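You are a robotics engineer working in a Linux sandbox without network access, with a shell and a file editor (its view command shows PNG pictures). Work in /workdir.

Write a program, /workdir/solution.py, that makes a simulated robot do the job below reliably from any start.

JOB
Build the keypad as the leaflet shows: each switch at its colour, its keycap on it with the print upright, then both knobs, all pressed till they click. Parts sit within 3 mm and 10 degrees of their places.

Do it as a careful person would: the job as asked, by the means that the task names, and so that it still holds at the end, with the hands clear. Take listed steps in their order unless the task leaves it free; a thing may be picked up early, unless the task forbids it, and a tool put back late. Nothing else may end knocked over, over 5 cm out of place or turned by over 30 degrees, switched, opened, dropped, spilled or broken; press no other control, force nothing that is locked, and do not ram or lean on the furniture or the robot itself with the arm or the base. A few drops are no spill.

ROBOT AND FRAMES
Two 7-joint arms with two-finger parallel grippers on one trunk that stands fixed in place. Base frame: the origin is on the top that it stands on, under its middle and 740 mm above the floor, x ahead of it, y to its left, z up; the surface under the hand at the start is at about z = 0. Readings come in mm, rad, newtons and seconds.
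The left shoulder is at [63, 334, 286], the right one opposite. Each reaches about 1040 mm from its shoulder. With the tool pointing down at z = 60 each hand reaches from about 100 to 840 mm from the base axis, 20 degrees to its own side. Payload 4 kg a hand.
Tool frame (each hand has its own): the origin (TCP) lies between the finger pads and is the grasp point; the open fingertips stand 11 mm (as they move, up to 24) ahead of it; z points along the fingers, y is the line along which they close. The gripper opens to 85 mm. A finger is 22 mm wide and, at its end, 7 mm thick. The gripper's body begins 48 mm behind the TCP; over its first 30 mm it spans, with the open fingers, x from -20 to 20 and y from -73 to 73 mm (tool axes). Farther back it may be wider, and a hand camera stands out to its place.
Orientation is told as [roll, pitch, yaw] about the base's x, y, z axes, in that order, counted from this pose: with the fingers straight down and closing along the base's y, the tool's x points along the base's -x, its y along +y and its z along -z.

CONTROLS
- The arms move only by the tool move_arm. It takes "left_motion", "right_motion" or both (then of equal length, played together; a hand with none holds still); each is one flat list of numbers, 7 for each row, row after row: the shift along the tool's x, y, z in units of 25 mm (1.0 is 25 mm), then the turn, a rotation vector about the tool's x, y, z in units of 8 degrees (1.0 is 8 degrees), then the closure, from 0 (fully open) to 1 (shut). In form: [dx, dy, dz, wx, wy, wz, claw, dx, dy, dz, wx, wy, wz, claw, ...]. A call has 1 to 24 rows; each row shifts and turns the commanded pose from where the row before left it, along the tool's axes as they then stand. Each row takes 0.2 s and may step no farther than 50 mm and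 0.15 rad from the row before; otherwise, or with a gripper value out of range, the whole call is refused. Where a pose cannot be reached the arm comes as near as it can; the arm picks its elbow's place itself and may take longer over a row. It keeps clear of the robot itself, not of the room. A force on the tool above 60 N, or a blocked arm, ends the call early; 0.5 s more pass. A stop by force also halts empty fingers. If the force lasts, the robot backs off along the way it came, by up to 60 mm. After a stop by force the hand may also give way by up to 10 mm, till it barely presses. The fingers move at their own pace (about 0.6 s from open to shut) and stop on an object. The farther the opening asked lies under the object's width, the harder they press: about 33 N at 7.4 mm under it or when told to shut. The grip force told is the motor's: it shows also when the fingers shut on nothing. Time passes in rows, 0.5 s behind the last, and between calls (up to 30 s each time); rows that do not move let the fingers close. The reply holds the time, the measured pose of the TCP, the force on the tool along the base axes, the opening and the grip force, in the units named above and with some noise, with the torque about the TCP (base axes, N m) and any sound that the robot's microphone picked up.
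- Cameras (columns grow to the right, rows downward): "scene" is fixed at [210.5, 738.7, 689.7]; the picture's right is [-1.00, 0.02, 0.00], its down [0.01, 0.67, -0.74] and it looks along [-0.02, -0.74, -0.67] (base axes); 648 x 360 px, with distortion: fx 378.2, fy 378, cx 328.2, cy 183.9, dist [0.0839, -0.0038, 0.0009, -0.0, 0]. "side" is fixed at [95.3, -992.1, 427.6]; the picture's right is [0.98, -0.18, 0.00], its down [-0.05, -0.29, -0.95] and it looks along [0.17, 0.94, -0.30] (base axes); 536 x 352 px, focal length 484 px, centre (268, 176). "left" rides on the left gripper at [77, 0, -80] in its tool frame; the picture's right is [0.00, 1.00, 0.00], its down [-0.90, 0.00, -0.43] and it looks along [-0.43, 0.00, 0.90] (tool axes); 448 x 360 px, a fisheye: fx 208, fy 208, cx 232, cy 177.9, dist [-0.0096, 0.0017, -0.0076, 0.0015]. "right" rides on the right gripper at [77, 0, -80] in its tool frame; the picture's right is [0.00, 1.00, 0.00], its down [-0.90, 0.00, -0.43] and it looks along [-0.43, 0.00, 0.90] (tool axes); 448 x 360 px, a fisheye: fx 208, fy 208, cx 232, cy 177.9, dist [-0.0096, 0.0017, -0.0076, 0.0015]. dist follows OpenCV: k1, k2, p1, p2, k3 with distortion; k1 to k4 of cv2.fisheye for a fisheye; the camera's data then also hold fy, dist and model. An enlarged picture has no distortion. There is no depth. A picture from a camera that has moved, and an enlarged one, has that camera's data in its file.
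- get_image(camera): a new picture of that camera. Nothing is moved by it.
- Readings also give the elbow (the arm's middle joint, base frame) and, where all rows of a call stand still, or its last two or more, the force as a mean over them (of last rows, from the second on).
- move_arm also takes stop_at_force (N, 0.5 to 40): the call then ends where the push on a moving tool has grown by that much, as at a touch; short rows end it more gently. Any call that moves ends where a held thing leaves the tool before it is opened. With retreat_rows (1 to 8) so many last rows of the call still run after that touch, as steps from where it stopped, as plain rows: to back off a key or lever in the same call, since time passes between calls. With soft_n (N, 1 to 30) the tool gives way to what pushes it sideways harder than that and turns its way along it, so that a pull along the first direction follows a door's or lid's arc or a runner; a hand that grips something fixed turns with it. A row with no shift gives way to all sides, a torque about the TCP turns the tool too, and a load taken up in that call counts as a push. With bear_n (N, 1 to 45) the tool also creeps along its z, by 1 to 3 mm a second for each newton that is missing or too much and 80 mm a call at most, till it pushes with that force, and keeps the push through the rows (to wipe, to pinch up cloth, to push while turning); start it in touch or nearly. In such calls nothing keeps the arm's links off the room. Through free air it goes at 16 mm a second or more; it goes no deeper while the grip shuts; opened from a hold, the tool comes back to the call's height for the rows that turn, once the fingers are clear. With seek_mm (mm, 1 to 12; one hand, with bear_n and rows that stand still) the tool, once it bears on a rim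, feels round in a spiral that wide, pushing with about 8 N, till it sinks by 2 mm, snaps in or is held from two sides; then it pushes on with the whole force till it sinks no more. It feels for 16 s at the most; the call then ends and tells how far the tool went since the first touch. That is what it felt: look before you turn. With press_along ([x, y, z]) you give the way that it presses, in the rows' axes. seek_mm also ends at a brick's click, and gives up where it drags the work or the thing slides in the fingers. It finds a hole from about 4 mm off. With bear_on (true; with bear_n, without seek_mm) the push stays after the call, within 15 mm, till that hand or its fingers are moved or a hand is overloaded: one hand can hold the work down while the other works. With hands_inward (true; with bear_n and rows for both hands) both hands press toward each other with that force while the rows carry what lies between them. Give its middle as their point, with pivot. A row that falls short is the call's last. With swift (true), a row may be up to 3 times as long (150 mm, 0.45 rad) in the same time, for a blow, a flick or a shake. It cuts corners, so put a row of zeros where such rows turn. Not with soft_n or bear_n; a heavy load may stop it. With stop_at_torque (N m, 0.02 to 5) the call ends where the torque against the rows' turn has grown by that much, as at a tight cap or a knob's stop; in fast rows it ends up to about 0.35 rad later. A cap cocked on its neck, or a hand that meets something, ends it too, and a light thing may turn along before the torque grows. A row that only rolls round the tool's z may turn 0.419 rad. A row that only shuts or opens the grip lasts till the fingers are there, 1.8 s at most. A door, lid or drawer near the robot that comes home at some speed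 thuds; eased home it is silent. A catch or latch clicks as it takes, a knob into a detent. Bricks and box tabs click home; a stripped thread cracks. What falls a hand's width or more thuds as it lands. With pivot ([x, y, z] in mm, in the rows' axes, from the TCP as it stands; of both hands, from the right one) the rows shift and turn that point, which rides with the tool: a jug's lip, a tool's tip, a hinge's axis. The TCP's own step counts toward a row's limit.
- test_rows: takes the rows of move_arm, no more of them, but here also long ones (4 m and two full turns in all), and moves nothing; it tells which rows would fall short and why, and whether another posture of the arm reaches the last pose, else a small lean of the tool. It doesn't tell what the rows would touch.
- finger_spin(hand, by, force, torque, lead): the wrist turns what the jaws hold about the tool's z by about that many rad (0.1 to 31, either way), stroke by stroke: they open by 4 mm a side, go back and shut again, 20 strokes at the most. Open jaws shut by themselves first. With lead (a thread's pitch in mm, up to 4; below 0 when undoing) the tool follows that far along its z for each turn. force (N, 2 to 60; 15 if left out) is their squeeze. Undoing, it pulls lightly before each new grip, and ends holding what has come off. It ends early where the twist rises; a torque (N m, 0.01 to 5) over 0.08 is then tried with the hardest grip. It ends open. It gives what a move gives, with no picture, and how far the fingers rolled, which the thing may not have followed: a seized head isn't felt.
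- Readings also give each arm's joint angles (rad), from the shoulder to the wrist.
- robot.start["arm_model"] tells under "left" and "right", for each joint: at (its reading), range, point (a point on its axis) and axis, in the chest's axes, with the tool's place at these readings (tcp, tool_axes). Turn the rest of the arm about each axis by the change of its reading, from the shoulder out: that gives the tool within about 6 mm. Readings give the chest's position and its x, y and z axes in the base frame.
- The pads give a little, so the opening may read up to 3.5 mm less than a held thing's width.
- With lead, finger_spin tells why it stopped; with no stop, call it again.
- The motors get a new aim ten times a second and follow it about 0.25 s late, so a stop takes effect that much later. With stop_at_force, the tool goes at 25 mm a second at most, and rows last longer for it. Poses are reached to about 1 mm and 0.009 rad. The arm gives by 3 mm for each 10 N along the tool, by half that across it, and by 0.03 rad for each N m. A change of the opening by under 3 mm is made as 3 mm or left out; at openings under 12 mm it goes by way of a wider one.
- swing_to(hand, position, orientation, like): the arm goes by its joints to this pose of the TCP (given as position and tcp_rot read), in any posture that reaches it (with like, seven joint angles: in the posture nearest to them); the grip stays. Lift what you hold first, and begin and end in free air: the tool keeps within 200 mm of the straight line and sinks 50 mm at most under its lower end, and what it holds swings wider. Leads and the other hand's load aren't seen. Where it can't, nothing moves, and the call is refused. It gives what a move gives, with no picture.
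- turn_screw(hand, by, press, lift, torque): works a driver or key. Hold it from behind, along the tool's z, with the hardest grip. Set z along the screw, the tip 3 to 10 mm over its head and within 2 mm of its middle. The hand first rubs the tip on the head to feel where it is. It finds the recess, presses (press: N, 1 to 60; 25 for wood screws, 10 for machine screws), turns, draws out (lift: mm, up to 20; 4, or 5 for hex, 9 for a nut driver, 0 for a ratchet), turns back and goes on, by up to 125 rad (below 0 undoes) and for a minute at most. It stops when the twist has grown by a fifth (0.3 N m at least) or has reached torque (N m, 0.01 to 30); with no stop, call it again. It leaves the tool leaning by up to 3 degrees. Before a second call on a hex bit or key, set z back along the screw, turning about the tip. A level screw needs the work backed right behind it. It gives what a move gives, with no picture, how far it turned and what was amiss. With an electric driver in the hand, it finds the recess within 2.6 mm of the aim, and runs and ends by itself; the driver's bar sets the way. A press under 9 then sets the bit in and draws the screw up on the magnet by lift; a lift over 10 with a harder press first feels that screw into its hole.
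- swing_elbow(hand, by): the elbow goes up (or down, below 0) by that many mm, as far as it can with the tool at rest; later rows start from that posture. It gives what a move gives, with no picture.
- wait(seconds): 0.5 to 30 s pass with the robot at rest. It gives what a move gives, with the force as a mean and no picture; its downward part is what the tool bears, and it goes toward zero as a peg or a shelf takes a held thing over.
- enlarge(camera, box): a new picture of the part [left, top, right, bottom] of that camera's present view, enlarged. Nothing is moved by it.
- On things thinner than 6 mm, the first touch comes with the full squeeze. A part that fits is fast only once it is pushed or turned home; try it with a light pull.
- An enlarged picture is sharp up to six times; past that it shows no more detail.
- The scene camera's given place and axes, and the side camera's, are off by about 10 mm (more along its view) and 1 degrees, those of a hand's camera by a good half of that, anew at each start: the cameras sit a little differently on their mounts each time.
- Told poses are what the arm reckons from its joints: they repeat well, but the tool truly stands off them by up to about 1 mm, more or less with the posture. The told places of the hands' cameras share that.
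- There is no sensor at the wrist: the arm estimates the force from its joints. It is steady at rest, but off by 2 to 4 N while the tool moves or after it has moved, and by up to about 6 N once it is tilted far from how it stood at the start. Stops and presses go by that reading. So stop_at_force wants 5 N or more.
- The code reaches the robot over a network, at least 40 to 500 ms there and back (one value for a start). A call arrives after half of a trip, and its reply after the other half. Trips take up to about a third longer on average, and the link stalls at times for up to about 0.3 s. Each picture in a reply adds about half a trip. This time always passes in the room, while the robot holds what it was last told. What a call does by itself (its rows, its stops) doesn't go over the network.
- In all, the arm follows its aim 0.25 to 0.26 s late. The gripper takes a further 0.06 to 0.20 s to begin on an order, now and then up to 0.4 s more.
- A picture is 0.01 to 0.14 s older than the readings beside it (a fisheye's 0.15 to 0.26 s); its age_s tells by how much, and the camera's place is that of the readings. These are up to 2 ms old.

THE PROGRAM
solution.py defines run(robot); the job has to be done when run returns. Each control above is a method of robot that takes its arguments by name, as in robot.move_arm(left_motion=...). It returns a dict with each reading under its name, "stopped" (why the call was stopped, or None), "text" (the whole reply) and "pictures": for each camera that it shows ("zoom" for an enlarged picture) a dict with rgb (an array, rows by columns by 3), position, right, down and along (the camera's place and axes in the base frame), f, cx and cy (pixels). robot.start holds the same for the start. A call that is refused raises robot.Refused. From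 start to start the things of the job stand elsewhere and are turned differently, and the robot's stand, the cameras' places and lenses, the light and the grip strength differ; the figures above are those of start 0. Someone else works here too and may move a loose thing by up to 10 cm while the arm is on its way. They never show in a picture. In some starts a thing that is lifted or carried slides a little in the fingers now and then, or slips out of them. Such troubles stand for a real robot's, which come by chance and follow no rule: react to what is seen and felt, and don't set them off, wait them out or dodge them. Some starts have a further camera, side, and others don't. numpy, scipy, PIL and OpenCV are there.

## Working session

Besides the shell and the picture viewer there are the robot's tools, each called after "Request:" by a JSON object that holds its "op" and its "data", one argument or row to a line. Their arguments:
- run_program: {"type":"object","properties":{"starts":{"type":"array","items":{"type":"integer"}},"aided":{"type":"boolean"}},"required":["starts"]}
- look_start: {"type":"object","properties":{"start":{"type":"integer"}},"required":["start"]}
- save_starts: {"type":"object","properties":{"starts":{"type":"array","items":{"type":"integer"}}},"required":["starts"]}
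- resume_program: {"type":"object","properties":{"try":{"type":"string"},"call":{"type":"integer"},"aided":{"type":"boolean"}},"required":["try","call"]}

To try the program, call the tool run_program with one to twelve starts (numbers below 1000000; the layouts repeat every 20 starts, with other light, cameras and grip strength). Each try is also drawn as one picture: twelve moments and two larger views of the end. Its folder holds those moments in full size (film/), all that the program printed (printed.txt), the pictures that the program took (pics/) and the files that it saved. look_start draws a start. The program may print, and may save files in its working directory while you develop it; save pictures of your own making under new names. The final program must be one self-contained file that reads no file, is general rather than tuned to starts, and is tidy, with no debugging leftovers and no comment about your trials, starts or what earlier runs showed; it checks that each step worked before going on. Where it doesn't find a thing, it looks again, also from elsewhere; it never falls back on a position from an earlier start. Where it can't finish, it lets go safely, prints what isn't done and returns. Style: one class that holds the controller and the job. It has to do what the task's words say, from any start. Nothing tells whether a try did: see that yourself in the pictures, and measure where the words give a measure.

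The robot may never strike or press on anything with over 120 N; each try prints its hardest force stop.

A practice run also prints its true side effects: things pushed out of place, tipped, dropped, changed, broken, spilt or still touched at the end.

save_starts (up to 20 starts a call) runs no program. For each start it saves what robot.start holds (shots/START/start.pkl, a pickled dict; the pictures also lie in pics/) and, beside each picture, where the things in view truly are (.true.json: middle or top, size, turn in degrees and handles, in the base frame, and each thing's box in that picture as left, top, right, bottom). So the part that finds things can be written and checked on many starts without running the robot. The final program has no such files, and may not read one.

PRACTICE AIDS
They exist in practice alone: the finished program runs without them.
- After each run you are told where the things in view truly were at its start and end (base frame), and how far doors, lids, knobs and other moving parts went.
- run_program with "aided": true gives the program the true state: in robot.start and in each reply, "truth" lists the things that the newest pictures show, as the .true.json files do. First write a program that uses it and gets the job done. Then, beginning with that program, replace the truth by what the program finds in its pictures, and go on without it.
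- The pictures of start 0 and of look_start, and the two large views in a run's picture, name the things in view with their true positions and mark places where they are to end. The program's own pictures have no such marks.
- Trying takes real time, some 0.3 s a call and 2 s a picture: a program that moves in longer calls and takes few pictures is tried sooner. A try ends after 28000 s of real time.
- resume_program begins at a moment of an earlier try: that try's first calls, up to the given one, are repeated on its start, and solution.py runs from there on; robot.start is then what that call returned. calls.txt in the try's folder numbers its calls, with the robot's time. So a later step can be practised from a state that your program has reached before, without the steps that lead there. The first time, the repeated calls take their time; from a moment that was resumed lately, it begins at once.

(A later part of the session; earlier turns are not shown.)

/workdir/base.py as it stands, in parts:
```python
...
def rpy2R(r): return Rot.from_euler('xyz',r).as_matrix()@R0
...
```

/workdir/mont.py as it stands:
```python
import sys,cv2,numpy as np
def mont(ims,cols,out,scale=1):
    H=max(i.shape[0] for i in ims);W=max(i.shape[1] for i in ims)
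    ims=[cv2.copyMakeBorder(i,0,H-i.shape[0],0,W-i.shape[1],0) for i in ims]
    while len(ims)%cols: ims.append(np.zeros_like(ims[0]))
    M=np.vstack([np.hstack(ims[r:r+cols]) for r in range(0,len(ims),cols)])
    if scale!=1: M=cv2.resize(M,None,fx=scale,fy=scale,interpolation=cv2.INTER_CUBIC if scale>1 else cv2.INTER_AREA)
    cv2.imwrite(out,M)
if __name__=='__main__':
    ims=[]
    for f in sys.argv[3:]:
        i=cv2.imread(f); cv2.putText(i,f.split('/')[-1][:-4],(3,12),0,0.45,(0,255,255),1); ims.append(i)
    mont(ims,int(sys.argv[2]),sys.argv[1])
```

Request:
{"op": "run_program", "data": {
  "starts": [4,19],
  "aided": true
}}

```text
start 4: the program crashed; ended at 69 s after 55 calls; force stops 0; side effects: kp leaflet is still touched; picture: runs/005_start4/film.png
truly, at the start (base frame, mm): keypad case middle [284.0, 80.0, 18.0], turned -176.0 degrees; red key switch middle [436.0, 251.0, 9.0], turned 14.0 degrees; red keycap middle [321.0, -124.0, 11.0], turned -155.0 degrees; orange key switch middle [161.0, 129.0, 9.0], turned 25.0 degrees; orange keycap middle [278.0, -87.0, 11.0], turned 50.0 degrees; yellow key switch middle [390.0, 186.0, 9.0], turned 61.0 degrees; yellow keycap middle [413.0, -15.0, 5.0], turned 152.0 degrees; green key switch middle [280.0, 417.0, 9.0], turned 147.0 degrees; green keycap middle [172.0, -87.0, 5.0], turned -62.0 degrees; teal key switch middle [181.0, 224.0, 9.0], turned -101.0 degrees; teal keycap middle [167.0, -40.0, 5.0], turned -151.0 degrees; blue key switch middle [392.0, 254.0, 9.0], turned 102.0 degrees; blue keycap middle [469.0, -144.0, 5.0], turned -115.0 degrees; purple key switch middle [249.0, 301.0, 9.0], turned -98.0 degrees; purple keycap middle [215.0, -73.0, 5.0], turned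 5.0 degrees; pink key switch middle [450.0, 376.0, 9.0], turned 15.0 degrees
truly, at the end (base frame, mm): keypad case middle [284.0, 80.0, 18.0], turned -176.0 degrees; red key switch middle [436.0, 251.0, 9.0], turned 14.0 degrees; red keycap middle [321.0, -124.0, 11.0], turned -155.0 degrees; orange key switch middle [161.0, 129.0, 9.0], turned 25.0 degrees; orange keycap middle [278.0, -87.0, 11.0], turned 50.0 degrees; yellow key switch middle [390.0, 186.0, 9.0], turned 61.0 degrees; yellow keycap middle [413.0, -15.0, 5.0], turned 152.0 degrees; green key switch middle [280.0, 417.0, 9.0], turned 147.0 degrees; green keycap middle [172.0, -87.0, 5.0], turned -62.0 degrees; teal key switch middle [181.0, 224.0, 9.0], turned -101.0 degrees; teal keycap middle [167.0, -40.0, 5.0], turned -151.0 degrees; blue key switch middle [392.0, 254.0, 9.0], turned 102.0 degrees; blue keycap middle [469.0, -144.0, 5.0], turned -115.0 degrees; purple key switch middle [249.0, 301.0, 9.0], turned -98.0 degrees; purple keycap middle [215.0, -73.0, 5.0], turned 5.0 degrees; pink key switch middle [450.0, 376.0, 9.0], turned 15.0 degrees
go left [360.5 202.3  74.1] -> [370.2, 197.2, 71.3] [0.002, -0.377, -0.506] F [-0.3, -0.6, -1.5] w 85.3 None
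go left [389.  189.4  73.6] -> [398.6, 185.0, 66.3] [-0.101, -0.07, -1.281] F [0.3, 0.0, -0.1] w 85.3 None
go left [403.5 210.4  76.8] -> [402.6, 191.2, 66.7] [-0.152, -0.18, -1.508] F [0.8, -0.6, 0.6] w 85.3 None
go left [397.4 188.1  73.2] -> [407.4, 170.3, 57.0] [0.284, -0.075, 0.792] F [1.0, -0.1, 1.0] w 85.3 None
go left [390. 186. 200.] -> [420.6, 134.3, 178.4] [0.292, 0.005, 0.525] F [1.2, -0.4, -0.4] w 85.3 None
go left [ 469. -144.  200.] -> [582.8, -42.7, 110.0] [0.288, 0.014, 0.513] F [-13.3, -0.2, 5.3] w 83.5 None
go left [ 500.  -158.5   49.9] -> [582.0, -43.1, 104.6] [0.278, 0.044, 0.484] F [-14.3, -2.4, 12.3] w 83.2 None
Traceback (most recent call last):
  File "solution.py", line 87, in run
    view(x,h,t['centre'],y0+dy,pitch,dist,45,name.split()[0]+name.split()[-1]+str(k))
    ~~~~^^^^^^^^^^^^^^^^^^^^^^^^^^^^^^^^^^^^^^^^^^^^^^^^^^^^^^^^^^^^^^^^^^^^^^^^^^^^^
  File "solution.py", line 61, in view
    return zoom_at(x,h,P,size,name)
  File "solution.py", line 57, in zoom_at
    return x.zoom(h,[u[0]-r,u[1]-r,u[0]+r,u[1]+r],name)
           ~~~~~~^^^^^^^^^^^^^^^^^^^^^^^^^^^^^^^^^^^^^^
  File "solution.py", line 37, in zoom
    d=s.r.enlarge(camera=cam,box=[int(b) for b in box]); p=d['pictures']['zoom']
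Refused: -6 is not a number from 0 to 360

start 19: the program crashed; ended at 75 s after 55 calls; force stops 0; side effects: kp leaflet is still touched; picture: runs/005_start19/film.png
truly, at the start (base frame, mm): keypad case middle [285.0, 118.0, 18.0], turned -81.0 degrees; red key switch middle [381.0, 365.0, 9.0], turned 57.0 degrees; red keycap middle [437.0, 10.0, 5.0], turned 62.0 degrees; orange key switch middle [189.0, 290.0, 9.0], turned 156.0 degrees; orange keycap middle [166.0, 4.0, 5.0], turned 66.0 degrees; yellow key switch middle [430.0, 224.0, 9.0], turned -120.0 degrees; yellow keycap middle [377.0, 94.0, 5.0], turned -46.0 degrees; green key switch middle [250.0, 447.0, 9.0], turned -113.0 degrees; green keycap middle [173.0, -176.0, 5.0], turned 82.0 degrees; teal key switch middle [168.0, 158.0, 9.0], turned 178.0 degrees; teal keycap middle [293.0, -14.0, 11.0], turned -95.0 degrees; blue key switch middle [337.0, 298.0, 18.0], turned -90.0 degrees; blue keycap middle [470.0, -88.0, 5.0], turned -123.0 degrees; purple key switch middle [187.0, 349.0, 9.0], turned -65.0 degrees; purple keycap middle [177.0, -71.0, 5.0], turned -46.0 degrees; pink key switch middle [294.0, 440.0, 9.0], turned -42.0 degrees
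truly, at the end (base frame, mm): keypad case middle [285.0, 118.0, 18.0], turned -81.0 degrees; red key switch middle [381.0, 365.0, 9.0], turned 57.0 degrees; red keycap middle [437.0, 10.0, 5.0], turned 62.0 degrees; orange key switch middle [189.0, 290.0, 9.0], turned 156.0 degrees; orange keycap middle [166.0, 4.0, 5.0], turned 66.0 degrees; yellow key switch middle [430.0, 224.0, 9.0], turned -120.0 degrees; yellow keycap middle [377.0, 94.0, 5.0], turned -46.0 degrees; green key switch middle [250.0, 447.0, 9.0], turned -113.0 degrees; green keycap middle [173.0, -176.0, 5.0], turned 82.0 degrees; teal key switch middle [168.0, 158.0, 9.0], turned 178.0 degrees; teal keycap middle [293.0, -14.0, 11.0], turned -95.0 degrees; blue key switch middle [337.0, 298.0, 18.0], turned -90.0 degrees; blue keycap middle [470.0, -88.0, 5.0], turned -123.0 degrees; purple key switch middle [187.0, 349.0, 9.0], turned -65.0 degrees; purple keycap middle [177.0, -71.0, 5.0], turned -46.0 degrees; pink key switch middle [294.0, 440.0, 9.0], turned -42.0 degrees
go left [400.8 240.9  74.1] -> [405.4, 239.0, 72.7] [0.002, -0.464, -0.525] F [0.3, 0.5, 1.2] w 85.0 None
go left [429.1 227.5  73.6] -> [432.7, 224.8, 69.8] [-0.044, -0.134, -1.302] F [-1.1, 0.8, -0.2] w 85.0 None
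go left [444.  248.2  76.8] -> [435.3, 227.9, 70.2] [-0.058, -0.173, -1.4] F [-0.3, -0.6, -0.9] w 85.0 None
go left [437.4 226.   73.2] -> [443.2, 208.3, 61.1] [0.231, -0.148, 0.923] F [-2.0, -0.2, -1.5] w 85.0 None
go left [430. 224. 200.] -> [450.2, 170.9, 181.5] [0.263, -0.079, 0.67] F [-1.3, 0.7, -0.7] w 85.0 None
go left [470. -88. 200.] -> [617.8, -13.7, 133.8] [0.25, -0.068, 0.635] F [-40.7, -1.9, 19.1] w 78.8 None
go left [ 498.7 -106.6   49.9] -> [618.3, -9.8, 133.8] [0.248, -0.04, 0.609] F [-37.2, -3.5, 30.5] w 78.8 None
Traceback (most recent call last):
  File "solution.py", line 87, in run
    view(x,h,t['centre'],y0+dy,pitch,dist,45,name.split()[0]+name.split()[-1]+str(k))
    ~~~~^^^^^^^^^^^^^^^^^^^^^^^^^^^^^^^^^^^^^^^^^^^^^^^^^^^^^^^^^^^^^^^^^^^^^^^^^^^^^
  File "solution.py", line 61, in view
    return zoom_at(x,h,P,size,name)
  File "solution.py", line 57, in zoom_at
    return x.zoom(h,[u[0]-r,u[1]-r,u[0]+r,u[1]+r],name)
           ~~~~~~^^^^^^^^^^^^^^^^^^^^^^^^^^^^^^^^^^^^^^
  File "solution.py", line 37, in zoom
    d=s.r.enlarge(camera=cam,box=[int(b) for b in box]); p=d['pictures']['zoom']
Refused: -24 is not a number from 0 to 360
```

```bash
cd /workdir
cat > vis.py <<'E'
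import numpy as np, cv2
from scipy.spatial import ConvexHull
from scipy.spatial.transform import Rotation


def turn(vector):
    return Rotation.from_rotvec(vector).as_matrix()


def pose(rotation=np.eye(3), position=(0, 0, 0)):
    T = np.eye(4)
    T[:3, :3], T[:3, 3] = rotation, position
    return T


def apply(T, points):
    return np.asarray(points, float) @ T[:3, :3].T + T[:3, 3]


inv = np.linalg.inv


class Solid:
    def __init__(self, points):
        points = np.asarray(points, float)
        hull = ConvexHull(points)
        self.vertices = points[hull.vertices]
        self.planes = np.unique(hull.equations.round(6), axis=0)
        self.edges = []
        for i, (face, neighbours) in enumerate(zip(hull.simplices, hull.neighbors)):
            for k, j in enumerate(neighbours):
                n1, n2 = hull.equations[i, :3], hull.equations[j, :3]
                if j > i and n1 @ n2 < 0.9999:
                    a, b = points[np.delete(face, k)]
                    self.edges.append((a, b, n1, n2))


def samples(edges, spacing):
    rows = []
    for a, b, n1, n2 in edges:
        length = np.linalg.norm(b - a)
        n = max(1, int(round(length / spacing)))
        for s in (np.arange(n) + 0.5) / n:
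            rows.append([a + s * (b - a), (b - a) / length, n1, n2])
    return np.array(rows)


def outline(corners):
    corners = np.asarray(corners, float)
    up = np.array([0, 0, 1.0])
    return [(a, b, up, up) for a, b in zip(corners, np.roll(corners, -1, 0))]


def ring(hx, hy, z, at=(0, 0)):
    return [(at[0] + sx * hx, at[1] + sy * hy, z) for sx, sy in ((1, 1), (-1, 1), (-1, -1), (1, -1))]


def circle(r, z, at=(0, 0), n=24):
    return [(at[0] + r * np.cos(a), at[1] + r * np.sin(a), z) for a in np.arange(n) * 2 * np.pi / n]


def hidden(points, eye, planes, slack=0.15):
    d0 = points @ planes[:, :3].T + planes[:, 3] + slack
    d1 = planes[:, :3] @ eye + planes[:, 3] + slack
    rate = d1 - d0
    with np.errstate(divide='ignore', invalid='ignore'):
        t = -d0 / rate
    enter = np.where(rate < 0, t, 0).max(1).clip(0)
    leave = np.where(rate > 0, t, 1).min(1).clip(None, 1)
    return enter < leave


def feat(rgb):
    lab = cv2.cvtColor(rgb.astype(np.float32) / 255, cv2.COLOR_RGB2Lab)
    return cv2.GaussianBlur(lab, (0, 0), 0.7)


def proj(p, P):
    return P[:, :2] / P[:, 2:] * p['f'] + [p['cx'], p['cy']]


def find_edges(p, C, S, blockers, reach):
    """C camera<-object. returns idx, normals, offsets(line constants)"""
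    eye = inv(C)[:3, 3]
    sight = eye - S[:, 0]
    sight /= np.linalg.norm(sight, axis=1)[:, None]
    f1, f2 = (sight * S[:, 2]).sum(1), (sight * S[:, 3]).sum(1)
    sharp = (S[:, 2] * S[:, 3]).sum(1)
    ok = (np.maximum(f1, f2) > 0.05) & ((f1 * f2 < 0) | (sharp < 0.75) | (sharp > 0.9999))
    for planes in blockers:
        ok &= ~hidden(S[:, 0], eye, planes)
    P = apply(C, S[:, 0])
    uv = proj(p, P)
    t = proj(p, apply(C, S[:, 0] + 0.1 * S[:, 1])) - uv
    t /= np.linalg.norm(t, axis=1)[:, None] + 1e-9
    ok &= (P[:, 2] > 10) & (uv > reach + 2).all(1) & (uv < 445 - reach).all(1)
    i = np.flatnonzero(ok)
    if not len(i): return i, np.zeros((0,2)), np.zeros(0), np.zeros(0)
    uv, t = uv[i], t[i]
    n = t[:, ::-1] * [1, -1]
    s = np.arange(-reach - 1, reach + 1.01, 0.5)
    prof = 0
    for k in (-1.5, 0, 1.5):
        g = (uv[:, None] + s[None, :, None] * n[:, None] + k * t[:, None]).astype(np.float32)
        prof = prof + cv2.remap(p['lab'], g[..., 0], g[..., 1], cv2.INTER_LINEAR) / 3
    grad = np.linalg.norm(prof[:, 3:] - prof[:, :-3], axis=2)
    s = (s[3:] + s[:-3]) / 2
    k = (grad[:, 1:-1] * np.exp(-0.5 * (s[1:-1] / reach) ** 2)*((grad[:,1:-1]>=grad[:,2:])&(grad[:,1:-1]>=grad[:,:-2]))).argmax(1) + 1
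    r = np.arange(len(i))
    a, b, c = grad[r, k - 1], grad[r, k], grad[r, k + 1]
    off = s[k] + 0.5 * np.clip(0.5 * (a - c) / np.minimum(a - 2 * b + c, -1e-6), -1, 1)
    return i, n, (uv * n).sum(1) + off, b
E
cat > geo1.py <<'E'
import pickle,glob,sys
from vis import *
from base import rpy2R
from scipy.optimize import least_squares
from mont import mont
def camT(p): 
    R=np.array([p['right'],p['down'],p['along']]).T
    return pose(Rotation.from_matrix(R).as_matrix(),p['position'])
NOM=pose(Rotation.from_matrix(np.array([[0,1,0],[-.9013,0,-.4332],[-.4332,0,.9013]]).T).as_matrix(),[77,0,-80])
def case_edges(g):
    z,hole,bx,by,bo=g
    E=[]
    for y in (24,-24):
        for x in (-54,-32,-10,12):
            E+=outline(ring(hole,hole,z,(x,y)))+outline(ring(bx,by,z,(x,y-bo)))
    return E
def d6(v): return pose(turn(np.array(v[3:6])/100),v[:3])
if __name__=='__main__':
  for D,c in (('runs/005_start4',(284,80,-176)),('runs/005_start19',(285,118,-81))):
    V=[pickle.load(open(f,'rb')) for f in sorted(glob.glob(D+'/left_c*.pkl'))]
    for p in V:
        p['lab']=feat(p['rgb']); p['tool']=camT(p)@inv(NOM)
    print('tool-vs-reading',np.round(V[0]['tool'][:3,3]-V[0]['last']['left_position'],2), [k for k in V[0]['reply']])
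    # per-view free pose
    g=np.array([22,7.1,7,2.2,13.7])
    poses=[]
    for p in V:
        C=inv(camT(p))@pose(turn([0,0,np.radians(c[2])]),[c[0],c[1],0])
        # init by colour bars
        S=samples(case_edges(g),4)
        best=None
        L=p['lab'][...,0]; ch=np.hypot(p['lab'][...,1],p['lab'][...,2])
        uv=proj(p,apply(C,[[x,y-13.7,22] for y in(24,-24) for x in(-54,-32,-10,12)]))
        for du in range(-24,25,2):
            for dv in range(-24,25,2):
                q=np.clip((uv+[du,dv]).astype(int),0,447); sc=cv2.getRectSubPix(ch,(1,1),(0,0)).sum()*0+ch[q[:,1],q[:,0]].sum()
                if best is None: ch=cv2.GaussianBlur(ch,(0,0),5); best=(0,0,0)
                if sc>best[0]: best=(sc,du,dv)
        zc=C[2,3]; C=pose(position=[best[1]*zc/p['f'],best[2]*zc/p['f'],0])@C
        for reach in (6,4,3,2,2):
            i,n,o,b=find_edges(p,C,S,[],reach)
            f=lambda v:(proj(p,apply(C@d6(v),S[i,0]))*n).sum(1)-o
            r=least_squares(f,np.zeros(6),loss='cauchy',f_scale=reach/6); C=C@d6(r.x)
        p['C']=C; p['m']=(i,n,o)
        print(len(i),'med res',np.median(abs(r.fun)).round(3), (p['tool']@NOM@C)[:3,3].round(1))
    nv=len(V)
    def f(v):
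        gg=np.r_[22,v[:4]]; E=case_edges(gg); S0=case_edges(g)
        pts=[]
        for (a,b,_,_),(a0,b0,_,_) in zip(E,S0):
            n=max(1,int(round(np.linalg.norm(b0-a0)/4))); pts+= [a+s*(b-a) for s in (np.arange(n)+.5)/n]
        pts=np.array(pts)
        return np.concatenate([(proj(p,apply(p['C']@d6(v[4+6*k:]),pts[p['m'][0]]))*p['m'][1]).sum(1)-p['m'][2] for k,p in enumerate(V)])
    r=least_squares(f,np.r_[g[1:],np.zeros(6*nv)],loss='cauchy',f_scale=.3)
    print('geom',r.x[:4].round(3),np.median(abs(r.fun)))
    for k,p in enumerate(V): p['C']=p['C']@d6(r.x[4+6*k:])
    pts=np.array(ring(60,30,22))
    def f(v): 
        K=pose(turn([v[10]/100,v[11]/100,np.radians(v[8])]),[v[6],v[7],v[9]])
        return np.concatenate([(apply(p['tool']@NOM@d6(v)@p['C'],pts)-apply(K,pts)).ravel() for p in V])
    r=least_squares(f,np.r_[np.zeros(6),c,0,0,0]); print('mount',r.x.round(2),'rms',r.fun.std().round(2)); print(r.fun.reshape(nv,4,3).mean(1).round(1).T)
    pickle.dump(NOM@d6(r.x),open(D+'/mount.pk','wb'))
E
python3 geo1.py; python3 mont.py v/b.png 4 runs/005_start4/left_f{85_-1,85_1,40_1,16_1}.png runs/005_start19/left_f{85_-1,60_1,28_1,16_1}.png
```

```text
tool-vs-reading [-0.39  0.58  0.63] ['stopped', 'text', '2.19 times; it has an f, cx and cy of its own', 'truth']
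208 med res 0.231 [279.6  71.4   8.6]
208 med res 0.198 [277.   71.7   6.2]
208 med res 0.194 [275.9  72.    4.2]
208 med res 0.25 [274.   81.6   6.2]
208 med res 0.21 [274.9  79.2   8.8]
208 med res 0.224 [276.   85.4   7.2]
208 med res 0.183 [278.4  71.6   7.7]
208 med res 0.182 [287.1  69.6   6. ]
208 med res 0.243 [288.9  71.8   8.5]
208 med res 0.177 [291.5  73.2   6.9]
geom [ 6.953  6.932  2.182 13.755] 0.06380591634180632
mount [ 8.0000e+00  5.2500e+00  7.8300e+00  5.2000e-01 -7.0000e-02 -1.3300e+00
  2.8401e+02  7.9250e+01 -1.7562e+02  1.0900e+00  2.2000e-01 -2.0000e-02] rms 0.17
[[-0.1  0.1  0.   0.2 -0.1 -0.2  0.  -0.1  0.4 -0.2]
 [-0.2  0.1  0.3  0.1 -0.1  0.2 -0.1  0.1  0.1 -0.4]
 [-0.1  0.   0.   0.2  0.1 -0.   0.2  0.  -0.3 -0.1]]
tool-vs-reading [-0.01 -0.62  1.02] ['stopped', 'text', '2.19 times; it has an f, cx and cy of its own', 'truth']
208 med res 0.277 [287.9 111.3   3.2]
208 med res 0.252 [287.3 111.2   3.5]
208 med res 0.255 [286.5 111.2   3.7]
208 med res 0.226 [280.9 113.6   3.8]
208 med res 0.26 [281.  112.8   3.2]
208 med res 0.225 [279.4 116.4   3.2]
208 med res 0.243 [287.7 111.5   3.2]
208 med res 0.272 [292.3 115.    3.7]
208 med res 0.291 [292.7 116.    3.4]
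208 med res 0.258 [292.5 119.1   3.9]
geom [ 6.928  6.917  2.164 13.751] 0.06541729469477531
mount [ 7.1900e+00 -1.3400e+00  2.1300e+00  2.7000e-01 -2.6000e-01 -8.2000e-01
  2.8617e+02  1.1777e+02 -8.0740e+01  1.2900e+00 -1.8000e-01  8.0000e-02] rms 0.1
[[ 0.1  0.1 -0.   0.1 -0.1 -0.  -0.1  0.  -0.  -0. ]
 [ 0.2 -0.  -0.1 -0.1  0.   0.   0.  -0.2  0.1  0. ]
 [ 0.  -0.1 -0.1  0.1  0.  -0.2 -0.1 -0.1  0.2  0.1]]
```

View /workdir/v/b.png

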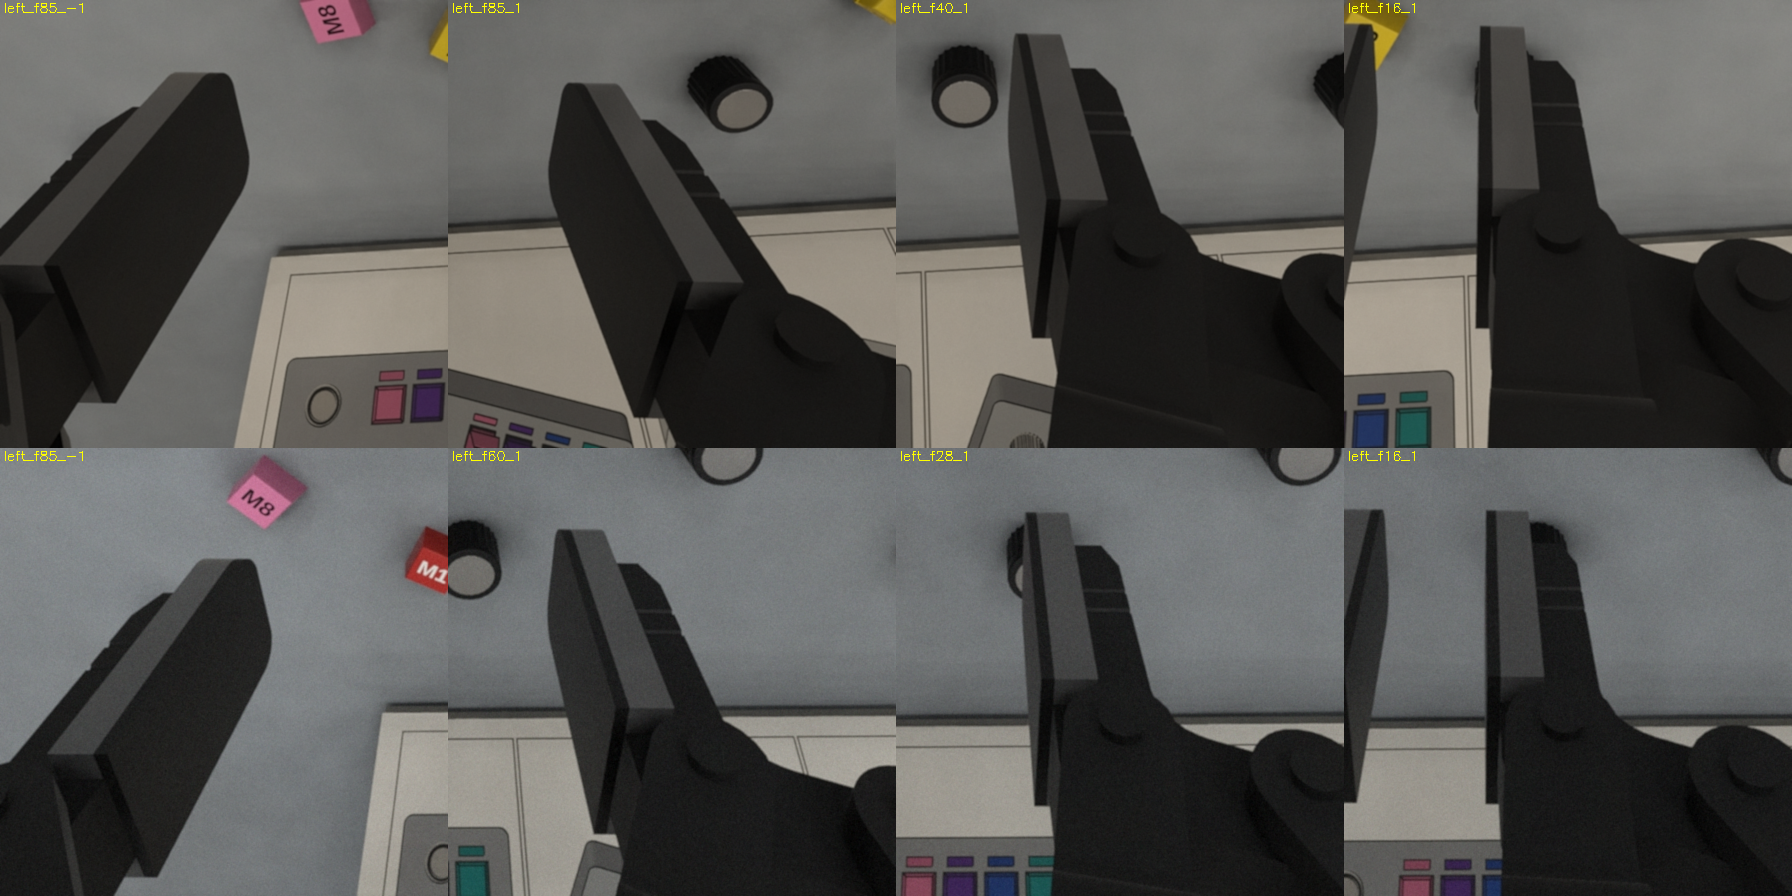

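```bash
cd /workdir; python3 - <<'E'
import pickle,numpy as np
from geo1 import *
for s in (0,4,19,5):
    d=pickle.load(open(f'shots/{s}/start.pkl','rb'))
    for h in('left','right'):
        N=inv(pose(rpy2R(d[h+'_tcp_rot']),d[h+'_position']))@camT(d['pictures'][h])
        p=d['pictures'][h]
        print(s,h,N[:3,3].round(2),N[:3,2].round(4),p['f'],p['cx'],p['cy'],p['rgb'].shape,p['dist'])
E
sed -i 's/^def feat(rgb):/def feat(rgb,G=1):\n    if G!=1: return cv2.GaussianBlur((rgb.astype(np.float32)\/255)**G*100,(0,0),0.7)/' vis.py
for G in 1.01 1.6 2.2; do sed "s/feat(p\['rgb'\])/feat(p['rgb'],$G)/" geo1.py > /tmp/g.py; echo G $G; PYTHONPATH=. python3 /tmp/g.py | grep -A1 geom; done
```

```text
0 left [ 77.14  -0.48 -80.46] [-0.4308 -0.001   0.9025] 208.0 232.0 177.9 (360, 448, 3) [-0.0096  0.0017 -0.0076  0.0015]
0 right [ 77.34  -0.13 -79.95] [-4.297e-01 -3.000e-04  9.030e-01] 208.0 232.0 177.9 (360, 448, 3) [-0.0096  0.0017 -0.0076  0.0015]
4 left [ 76.6    0.65 -80.8 ] [-4.304e-01 -6.000e-04  9.026e-01] 208.0 232.0 177.9 (360, 448, 3) [-0.0096  0.0017 -0.0076  0.0015]
4 right [ 76.54   0.   -80.05] [-4.304e-01  1.000e-04  9.026e-01] 208.0 232.0 177.9 (360, 448, 3) [-0.0096  0.0017 -0.0076  0.0015]
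19 left [ 76.8  -0.6 -81. ] [-4.295e-01  1.000e-04  9.031e-01] 208.0 232.0 177.9 (360, 448, 3) [-0.0096  0.0017 -0.0076  0.0015]
19 right [ 77.5   -0.64 -80.2 ] [-4.295e-01 -6.000e-04  9.031e-01] 208.0 232.0 177.9 (360, 448, 3) [-0.0096  0.0017 -0.0076  0.0015]
5 left [ 77.7  -0.3 -81.2] [-0.4303 -0.001   0.9027] 208.0 232.0 177.9 (360, 448, 3) [-0.0096  0.0017 -0.0076  0.0015]
5 right [ 77.     0.85 -80.  ] [-4.293e-01 -8.000e-04  9.032e-01] 208.0 232.0 177.9 (360, 448, 3) [-0.0096  0.0017 -0.0076  0.0015]
G 1.01
G 1.6
G 2.2Traceback (most recent call last):
  File "/tmp/g.py", line 2, in <module>
    from vis import *
  File "/workdir/vis.py", line 1, in <module>
    import numpy as np, cv2
ModuleNotFoundError: No module named 'cv2'
Traceback (most recent call last):
  File "/tmp/g.py", line 2, in <module>
    from vis import *
  File "/workdir/vis.py", line 1, in <module>
    import numpy as np, cv2
ModuleNotFoundError: No module named 'cv2'
Traceback (most recent call last):
  File "/tmp/g.py", line 2, in <module>
    from vis import *
  File "/workdir/vis.py", line 1, in <module>
    import numpy as np, cv2
ModuleNotFoundError: No module named 'cv2'
```

```bash
cd /workdir; python3 - <<'E'
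import pickle,numpy as np
from geo1 import *
for D in ('runs/005_start4','runs/005_start19'):
  for f in sorted(glob.glob(D+'/left_c*.pkl'))+sorted(glob.glob(D+'/left_f[14]*.pkl')):
    p=pickle.load(open(f,'rb')); d=p['last']; h='left'
    N=inv(pose(rpy2R(d[h+'_tcp_rot']),d[h+'_position']))@camT(p)
    print(f[-12:],N[:3,3].round(2),N[:3,2].round(4),N[:3,0].round(4))
E
for G in 1.01 1.6 2.2; do sed "s/feat(p\['rgb'\])/feat(p['rgb'],$G)/" geo1.py > g_.py; echo G $G; python3 g_.py | grep -A1 geom; done; python3 geo1.py >/dev/null
```

```text
/left_c0.pkl [ 77.4    0.63 -80.62] [-0.4306 -0.0011  0.9025] [0.0013 1.     0.0019]
/left_c1.pkl [ 76.56   0.3  -80.95] [-4.301e-01 -1.000e-04  9.028e-01] [0.0028 1.     0.0014]
/left_c2.pkl [ 76.55   0.64 -80.5 ] [-4.301e-01  4.000e-04  9.028e-01] [2.e-03 1.e+00 5.e-04]
/left_c3.pkl [ 77.03   0.34 -81.02] [-0.4299  0.0011  0.9029] [2.9e-03 1.0e+00 1.0e-04]
/left_c4.pkl [ 77.73   0.2  -80.68] [-4.322e-01 -5.000e-04  9.018e-01] [0.0019 1.     0.0015]
/left_c5.pkl [ 77.77   0.2  -80.89] [-4.309e-01  6.000e-04  9.024e-01] [2.7e-03 1.0e+00 6.0e-04]
/left_c6.pkl [ 77.1    0.6  -81.04] [-0.4312 -0.0012  0.9023] [0.0016 1.     0.0022]
/left_c7.pkl [ 7.608e+01  5.000e-02 -8.107e+01] [-4.285e-01  9.000e-04  9.035e-01] [2.9e-03 1.0e+00 4.0e-04]
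/left_c8.pkl [ 76.67  -0.38 -81.11] [-0.4298 -0.0011  0.9029] [0.0024 1.     0.0023]
/left_c9.pkl [ 76.56  -0.29 -80.83] [-0.4284  0.0015  0.9036] [ 2.1e-03  1.0e+00 -6.0e-04]
t_f16_-1.pkl [ 76.9   0.6 -80.8] [-4.308e-01 -3.000e-04  9.024e-01] [0.0029 1.     0.0017]
ft_f16_1.pkl [ 76.9   0.7 -80.8] [-4.308e-01 -3.000e-04  9.025e-01] [0.0029 1.     0.0017]
t_f40_-1.pkl [ 76.9   0.7 -80.8] [-4.308e-01 -3.000e-04  9.024e-01] [0.0029 1.     0.0017]
ft_f40_1.pkl [ 76.9   0.6 -80.8] [-4.308e-01 -4.000e-04  9.024e-01] [0.0029 1.     0.0018]
/left_c0.pkl [ 77.12  -0.54 -81.23] [-4.296e-01 -6.000e-04  9.030e-01] [-6.e-04  1.e+00  4.e-04]
/left_c1.pkl [ 76.46  -0.55 -80.95] [-0.4301 -0.0011  0.9028] [-1.2e-03  1.0e+00  6.0e-04]
/left_c2.pkl [ 76.22  -0.53 -81.  ] [-4.287e-01 -1.000e-04  9.034e-01] [-0.e+00  1.e+00  1.e-04]
/left_c3.pkl [ 7.606e+01  3.000e-02 -8.095e+01] [-0.4302 -0.0014  0.9027] [-1.6e-03  1.0e+00  7.0e-04]
/left_c4.pkl [ 76.62  -0.24 -81.35] [-0.4296 -0.0015  0.903 ] [-8.0e-04  1.0e+00  1.3e-03]
/left_c5.pkl [ 76.44   0.31 -81.02] [-0.4314 -0.001   0.9022] [-1.0e-04  1.0e+00  1.1e-03]
/left_c6.pkl [ 76.71  -0.45 -81.03] [-4.288e-01 -6.000e-04  9.034e-01] [-1.8e-03  1.0e+00 -1.0e-04]
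/left_c7.pkl [ 77.4   -0.51 -81.  ] [-4.302e-01  9.000e-04  9.027e-01] [-0.0016  1.     -0.0018]
/left_c8.pkl [ 77.79  -0.55 -80.93] [-0.4296  0.0015  0.903 ] [-7.e-04  1.e+00 -2.e-03]
/left_c9.pkl [ 77.58  -0.38 -81.04] [-0.4294  0.0019  0.9031] [ 5.0e-04  1.0e+00 -1.9e-03]
t_f16_-1.pkl [ 76.38  -0.41 -81.22] [-4.291e-01  2.000e-04  9.033e-01] [-2.e-04  1.e+00 -3.e-04]
ft_f16_1.pkl [ 76.48  -0.41 -81.22] [-4.291e-01  2.000e-04  9.033e-01] [-2.e-04  1.e+00 -3.e-04]
t_f40_-1.pkl [ 76.38  -0.41 -81.22] [-4.291e-01  2.000e-04  9.033e-01] [-2.e-04  1.e+00 -3.e-04]
ft_f40_1.pkl [ 76.48  -0.41 -81.22] [-4.291e-01  2.000e-04  9.033e-01] [-2.e-04  1.e+00 -3.e-04]
G 1.01
geom [ 7.082  7.047  2.235 13.668] 0.6942637986237372
mount [-1.8900e+00  1.0480e+01 -3.8700e+00  1.5600e+00  1.0600e+00 -8.9900e+00
--
geom [ 7.108  7.041  2.209 13.752] 0.6798343354864826
mount [ 18.6   22.85  -3.57   4.93  -7.21  13.27 286.87 119.5  -89.4    8.04
G 1.6
geom [ 7.076  7.012  2.221 13.761] 0.6883895824086324
mount [-6.3000e+00  1.0150e+01 -4.1400e+00  1.3800e+00  2.9300e+00 -3.8000e+00
--
geom [ 7.091  7.009  2.166 13.742] 0.7002472598293537
mount [ 1.8160e+01  2.1840e+01 -4.9100e+00  4.1100e+00 -7.1900e+00  1.5200e+01
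G 2.2
geom [ 7.105  7.018  2.241 13.81 ] 0.6793576490192663
mount [  -5.34   11.12   -3.95    2.05    2.4    -0.73  280.27   82.09 -175.14
--
geom [ 7.103  7.1    2.177 13.809] 0.6516612783215621
mount [ 14.89  24.6  -11.98   4.83  -5.96  22.15 287.18 120.69 -94.32  15.43
```

```bash
cd /workdir; sed -i "s/L=p\['lab'\]\[...,0\]; ch=np.hypot(p\['lab'\]\[...,1\],p\['lab'\]\[...,2\])/L=feat(p['rgb']); ch=np.hypot(L[...,1],L[...,2])/" geo1.py
for G in 1.01 1.6 2.2; do sed "s/p\['lab'\]=feat(p\['rgb'\])/p['lab']=feat(p['rgb'],$G)/" geo1.py > g_.py; echo G $G; python3 g_.py | grep -A2 geom| grep -v mount; done
echo TCP-based;  sed "s/p\['tool'\]=camT(p)@inv(NOM)/p['tool']=pose(rpy2R(p['last']['left_tcp_rot']),p['last']['left_position'])/" geo1.py > g_.py; python3 g_.py | grep -A5 geom;  python3 geo1.py >/dev/null
```

```text
G 1.01
geom [ 6.974  6.937  2.187 13.754] 0.054311802331554304
  2.8401e+02  7.9250e+01 -1.7559e+02  1.1000e+00  2.2000e-01 -4.0000e-02] rms 0.17
--
geom [ 6.953  6.929  2.178 13.752] 0.05703375801448374
  2.8617e+02  1.1778e+02 -8.0760e+01  1.2900e+00 -1.5000e-01  9.0000e-02] rms 0.1
G 1.6
geom [ 7.049  6.999  2.251 13.751] 0.04264145570355993
  2.8401e+02  7.9240e+01 -1.7557e+02  1.1100e+00  1.8000e-01 -8.0000e-02] rms 0.17
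--
geom [ 7.037  6.99   2.243 13.749] 0.04413322190774238
  2.8618e+02  1.1778e+02 -8.0780e+01  1.3400e+00 -1.1000e-01  6.0000e-02] rms 0.1
G 2.2
geom [ 7.113  7.051  2.3   13.749] 0.04206487962417782
  2.8400e+02  7.9240e+01 -1.7556e+02  1.1200e+00  1.6000e-01 -1.1000e-01] rms 0.17
--
geom [ 7.11   7.043  2.294 13.745] 0.04641683837725452
  2.8619e+02  1.1778e+02 -8.0800e+01  1.3700e+00 -7.0000e-02  4.0000e-02] rms 0.11
TCP-based
geom [ 6.953  6.932  2.182 13.755] 0.06380591634180632
mount [ 7.8400e+00  5.2600e+00  7.8800e+00  8.7000e-01  4.0000e-02 -1.5400e+00
  2.8374e+02  7.8950e+01 -1.7563e+02  1.8000e-01  2.0000e-01  2.1000e-01] rms 0.15
[[ 0.2  0.   0.1  0.1  0.1 -0.2 -0.1  0.  -0.2  0.1]
 [-0.2  0.1 -0.1  0.   0.1  0.1  0.2 -0.1  0.1 -0.2]
 [ 0.1 -0.   0.3  0.  -0.  -0.2 -0.  -0.  -0.3  0.1]]
--
geom [ 6.928  6.917  2.164 13.751] 0.06541729469477531
mount [ 7.1500e+00 -1.0800e+00  2.3800e+00  6.6000e-01 -2.1000e-01 -8.1000e-01
  2.8617e+02  1.1854e+02 -8.0690e+01  8.0000e-02 -6.0000e-02  6.0000e-02] rms 0.11
[[-0.  -0.1  0.   0.   0.1 -0.   0.   0.   0.  -0. ]
 [ 0.2  0.  -0.2 -0.1  0.1  0.1  0.  -0.2  0.   0.1]
 [-0.2  0.   0.1  0.2 -0.1 -0.1  0.1 -0.  -0.   0.1]]
```

```bash
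cd /workdir
sed -i "s/p\['tool'\]=camT(p)@inv(NOM)/p['tool']=pose(rpy2R(p['last']['left_tcp_rot']),p['last']['left_position'])/; s/p\['lab'\]=feat(p\['rgb'\])/p['lab']=feat(p['rgb'],1.6)/" geo1.py; python3 geo1.py | grep -A1 mount
cat > geo2.py <<'E'
from geo1 import *
def pad(sg,w,tip,g,dx=0,dy=0):
    hw,th,ln,r=g
    prof=[(-hw,tip-ln),(hw,tip-ln)]+[(hw-r+r*np.cos(a),tip-r+r*np.sin(a)) for a in np.linspace(0,np.pi/2,5)]+[(-hw+r+r*np.cos(a),tip-r+r*np.sin(a)) for a in np.linspace(np.pi/2,np.pi,5)]
    return np.array([(x+dx,sg*(w/2+t)+dy,z) for t in (0,th) for x,z in prof])
def pedges(P):
    n=len(P)//2
    E=[(i,(i+1)%n) for i in range(n)]+[(n+1,n+2),(1,n+1),(n+2,n+3),(3,n+3)]
    return E
ims=[]
for D in ('runs/005_start4','runs/005_start19'):
    M=pickle.load(open(D+'/mount.pk','rb'))
    V=[]
    for w in (85,60,40,28,16):
        for sg in (-1,1):
            p=pickle.load(open(f'{D}/left_f{w}_{sg}.pkl','rb')); p['lab']=feat(p['rgb'],1.0001); p['w']=p['last']['left_grip_width']; p['sg']=sg; p['k']=len(V)//2; V.append(p)
    v=np.array([11,7.5,37.5,4,11,19.5,22.7,23.9,24.4,0,0,0,0,0,0,0])
    C=inv(M)
    def pts(v,p):
        P=pad(p['sg'],p['w']+v[15],v[4+p['k']],v[:4]); return P
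    for reach in (14,10,6,4,3,3):
        for p in V:
            P=pts(v,p); p['ij']=[];rows=[]
            for a,b in pedges(P):
                L=np.linalg.norm(P[a]-P[b]); n=max(1,int(L/1.0))
                for s in (np.arange(n)+.5)/n:
                    p['ij'].append((a,b,s)); up=inv(C)[:3,3]/110; rows.append([P[a]+s*(P[b]-P[a]),(P[b]-P[a])/L,up,up]); 
            S=np.array(rows); S[:,2]/=np.linalg.norm(S[:,2],axis=1)[:,None]; S[:,3]=S[:,2]
            p['m']=find_edges(p,C@d6(v[9:15]),S,[],reach)
        def f(v):
            out=[]
            for p in V:
                P=pts(v,p); ij=np.array(p['ij'])[p['m'][0]]; a,b=ij[:,0].astype(int),ij[:,1].astype(int)
                Q=P[a]+ij[:,2:]*(P[b]-P[a])
                out.append((proj(p,apply(C@d6(v[9:15]),Q))*p['m'][1]).sum(1)-p['m'][2])
            return np.concatenate(out+[v[11:12]*50])
        r=least_squares(f,v,loss='cauchy',f_scale=reach/6); v=r.x
    print(v.round(2),np.median(abs(r.fun)))
    for p in V[0:10:3]:
        im=cv2.resize(p['rgb'][:,:,::-1],None,fx=1,fy=1).copy(); P=pts(v,p); uv=proj(p,apply(C@d6(v[9:15]),P))
        im=np.clip(im*1.6,0,255).astype(np.uint8)
        for a,b in pedges(P): cv2.line(im,tuple((uv[a]*16).astype(int)),tuple((uv[b]*16).astype(int)),(0,0,255),1,cv2.LINE_AA,4)
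        ims.append(im)
mont(ims,4,'v/b.png')
E
python3 geo2.py
```

```text
mount [ 7.8300e+00  5.2800e+00  7.8600e+00  8.7000e-01  4.0000e-02 -1.6300e+00
  2.8374e+02  7.8940e+01 -1.7558e+02  2.0000e-01  1.6000e-01  1.5000e-01] rms 0.14
--
mount [ 7.2000e+00 -1.0600e+00  2.3300e+00  6.6000e-01 -2.3000e-01 -7.5000e-01
  2.8618e+02  1.1855e+02 -8.0730e+01  1.2000e-01  1.0000e-02  3.0000e-02] rms 0.1
[10.97  6.59 37.42  4.83 11.01 19.08 22.53 23.78 24.4   0.16  0.08 -0.
 -0.05 -0.18  0.14 -0.  ] 0.28443203920831195
[10.84  6.64 37.33  4.3  10.63 18.84 22.51 23.58 24.1   0.05  0.07 -0.
 -0.04 -0.73 -0.11 -0.09] 0.35652004115965497
```

View /workdir/v/b.png

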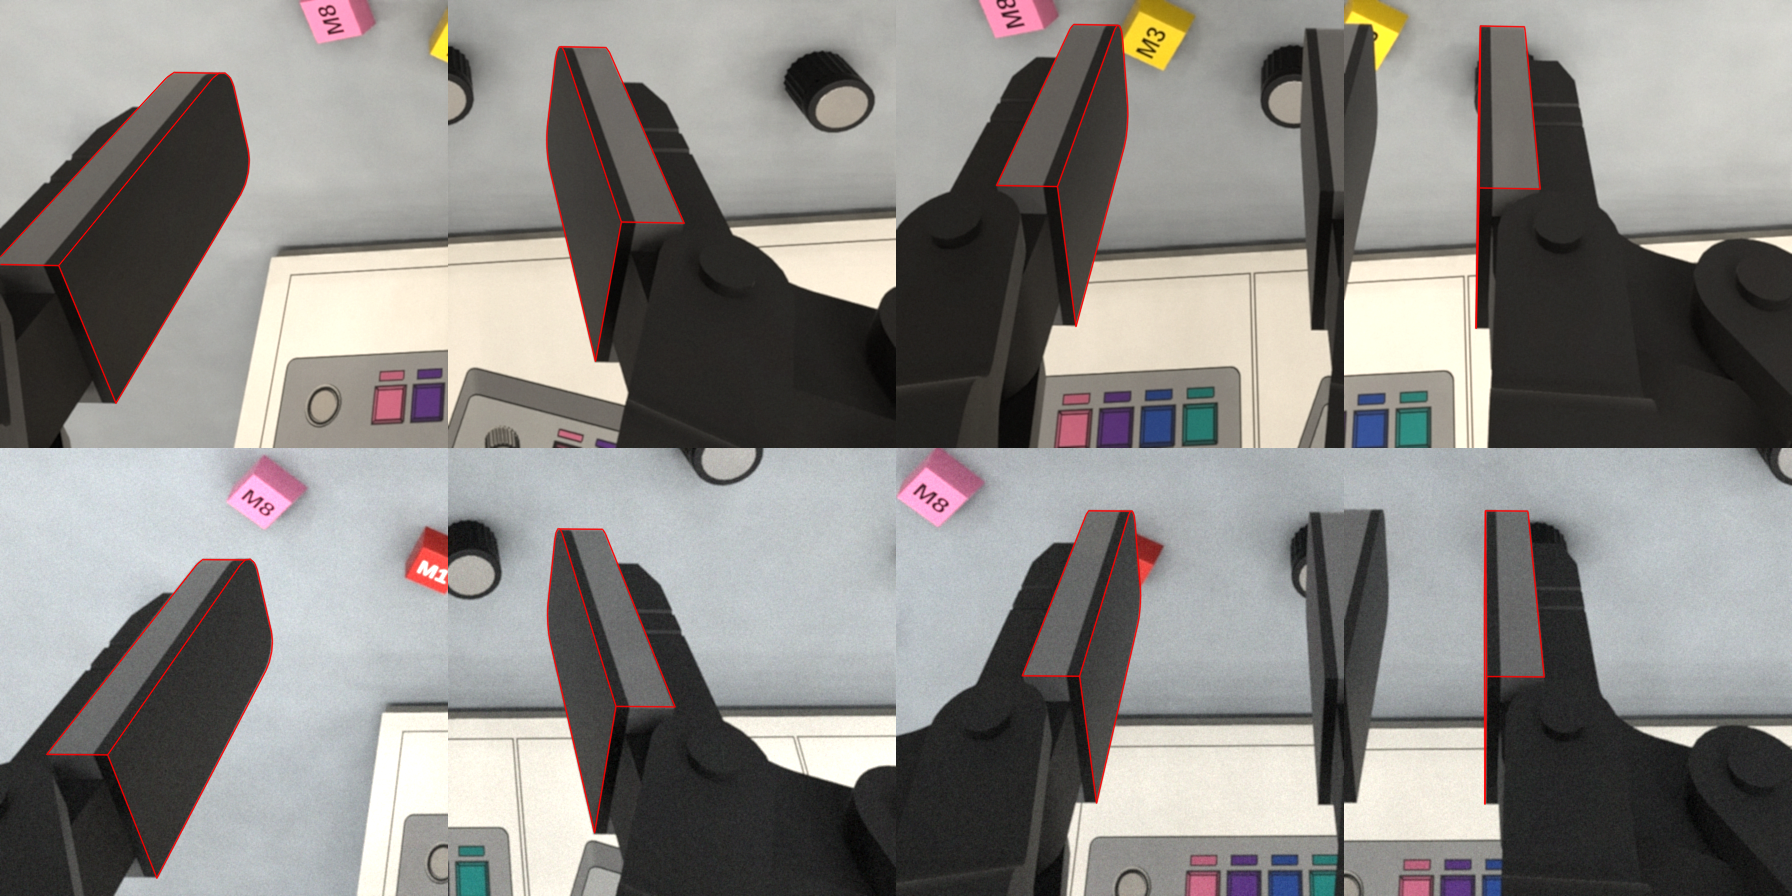

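```bash
cd /workdir
python3 - <<'E'
import cv2
from mont import mont
ims=[]
for s in (5,2):
    for c in ('scene','side','left','right'):
        i=cv2.imread(f'shots/{s}/pics/000_{c}.png'); ims.append(cv2.resize(i,None,fx=1.4,fy=1.4,interpolation=cv2.INTER_CUBIC))
mont(ims,2,'v/b.png',0.9)
E
python3 - <<'E'
import pickle
for s in (5,2,1,7):
    d=pickle.load(open(f'/workdir/shots/{s}/start.pkl','rb'))
    for h in ('left','right'): print(s,h,d[h+'_joint angles'],d[h+'_elbow'],d['arm_model'][h]['point'][0],d['arm_model'][h]['axis'][0])
    for c in ('scene','side'): print(c,d['pictures'][c]['position'])
E
```

```text
5 left [-0.089, 0.356, -0.745, 1.552, 0.246, 1.33, 2.457] [201.0, 349.8, 681.9] [60.0, 330.0, -128.3] [0.0, 0.0, -1.0]
5 right [-0.428, 0.559, -0.941, 1.48, 0.456, 1.335, 2.597] [256.1, -427.9, 645.1] [60.0, -330.0, -128.3] [0.0, 0.0, 1.0]
scene [1005.5 -503.1  687.4]
side [1580.7 -359.9  501.4]
2 left [0.244, 0.267, 0.763, 1.682, -0.19, 1.271, -2.585] [173.1, 309.0, 690.9] [60.0, 330.0, -128.3] [0.0, 0.0, -1.0]
2 right [0.775, 0.393, -0.045, 1.506, 0.017, 1.241, 2.32] [178.9, -221.1, 674.9] [60.0, -330.0, -128.3] [0.0, 0.0, 1.0]
scene [ -53.9 -351.   798.8]
side [ 309.4 1028.8  327.6]
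1 left [-0.89, 0.534, -1.686, 1.737, 0.532, 1.487, 2.276] [182.0, 500.0, 651.0] [60.0, 330.0, -128.3] [0.0, 0.0, -1.0]
1 right [-0.049, 0.33, -0.71, 1.429, 0.215, 1.461, 2.485] [191.9, -343.2, 685.0] [60.0, -330.0, -128.3] [0.0, 0.0, 1.0]
scene [ -14.2 -307.7  889. ]
side [ 472.5 1028.1  433. ]
7 left [-0.606, 0.637, -1.127, 1.515, 0.581, 1.358, 2.571] [257.0, 477.0, 628.0] [60.0, 330.0, -128.3] [0.0, 0.0, -1.0]
7 right [0.049, 0.401, -0.634, 1.562, 0.246, 1.258, 2.423] [221.0, -328.9, 674.8] [60.0, -330.0, -128.3] [0.0, 0.0, 1.0]
scene [-296.4 -321.1  659.5]
side [ 128.8 -653.7  323.6]
```

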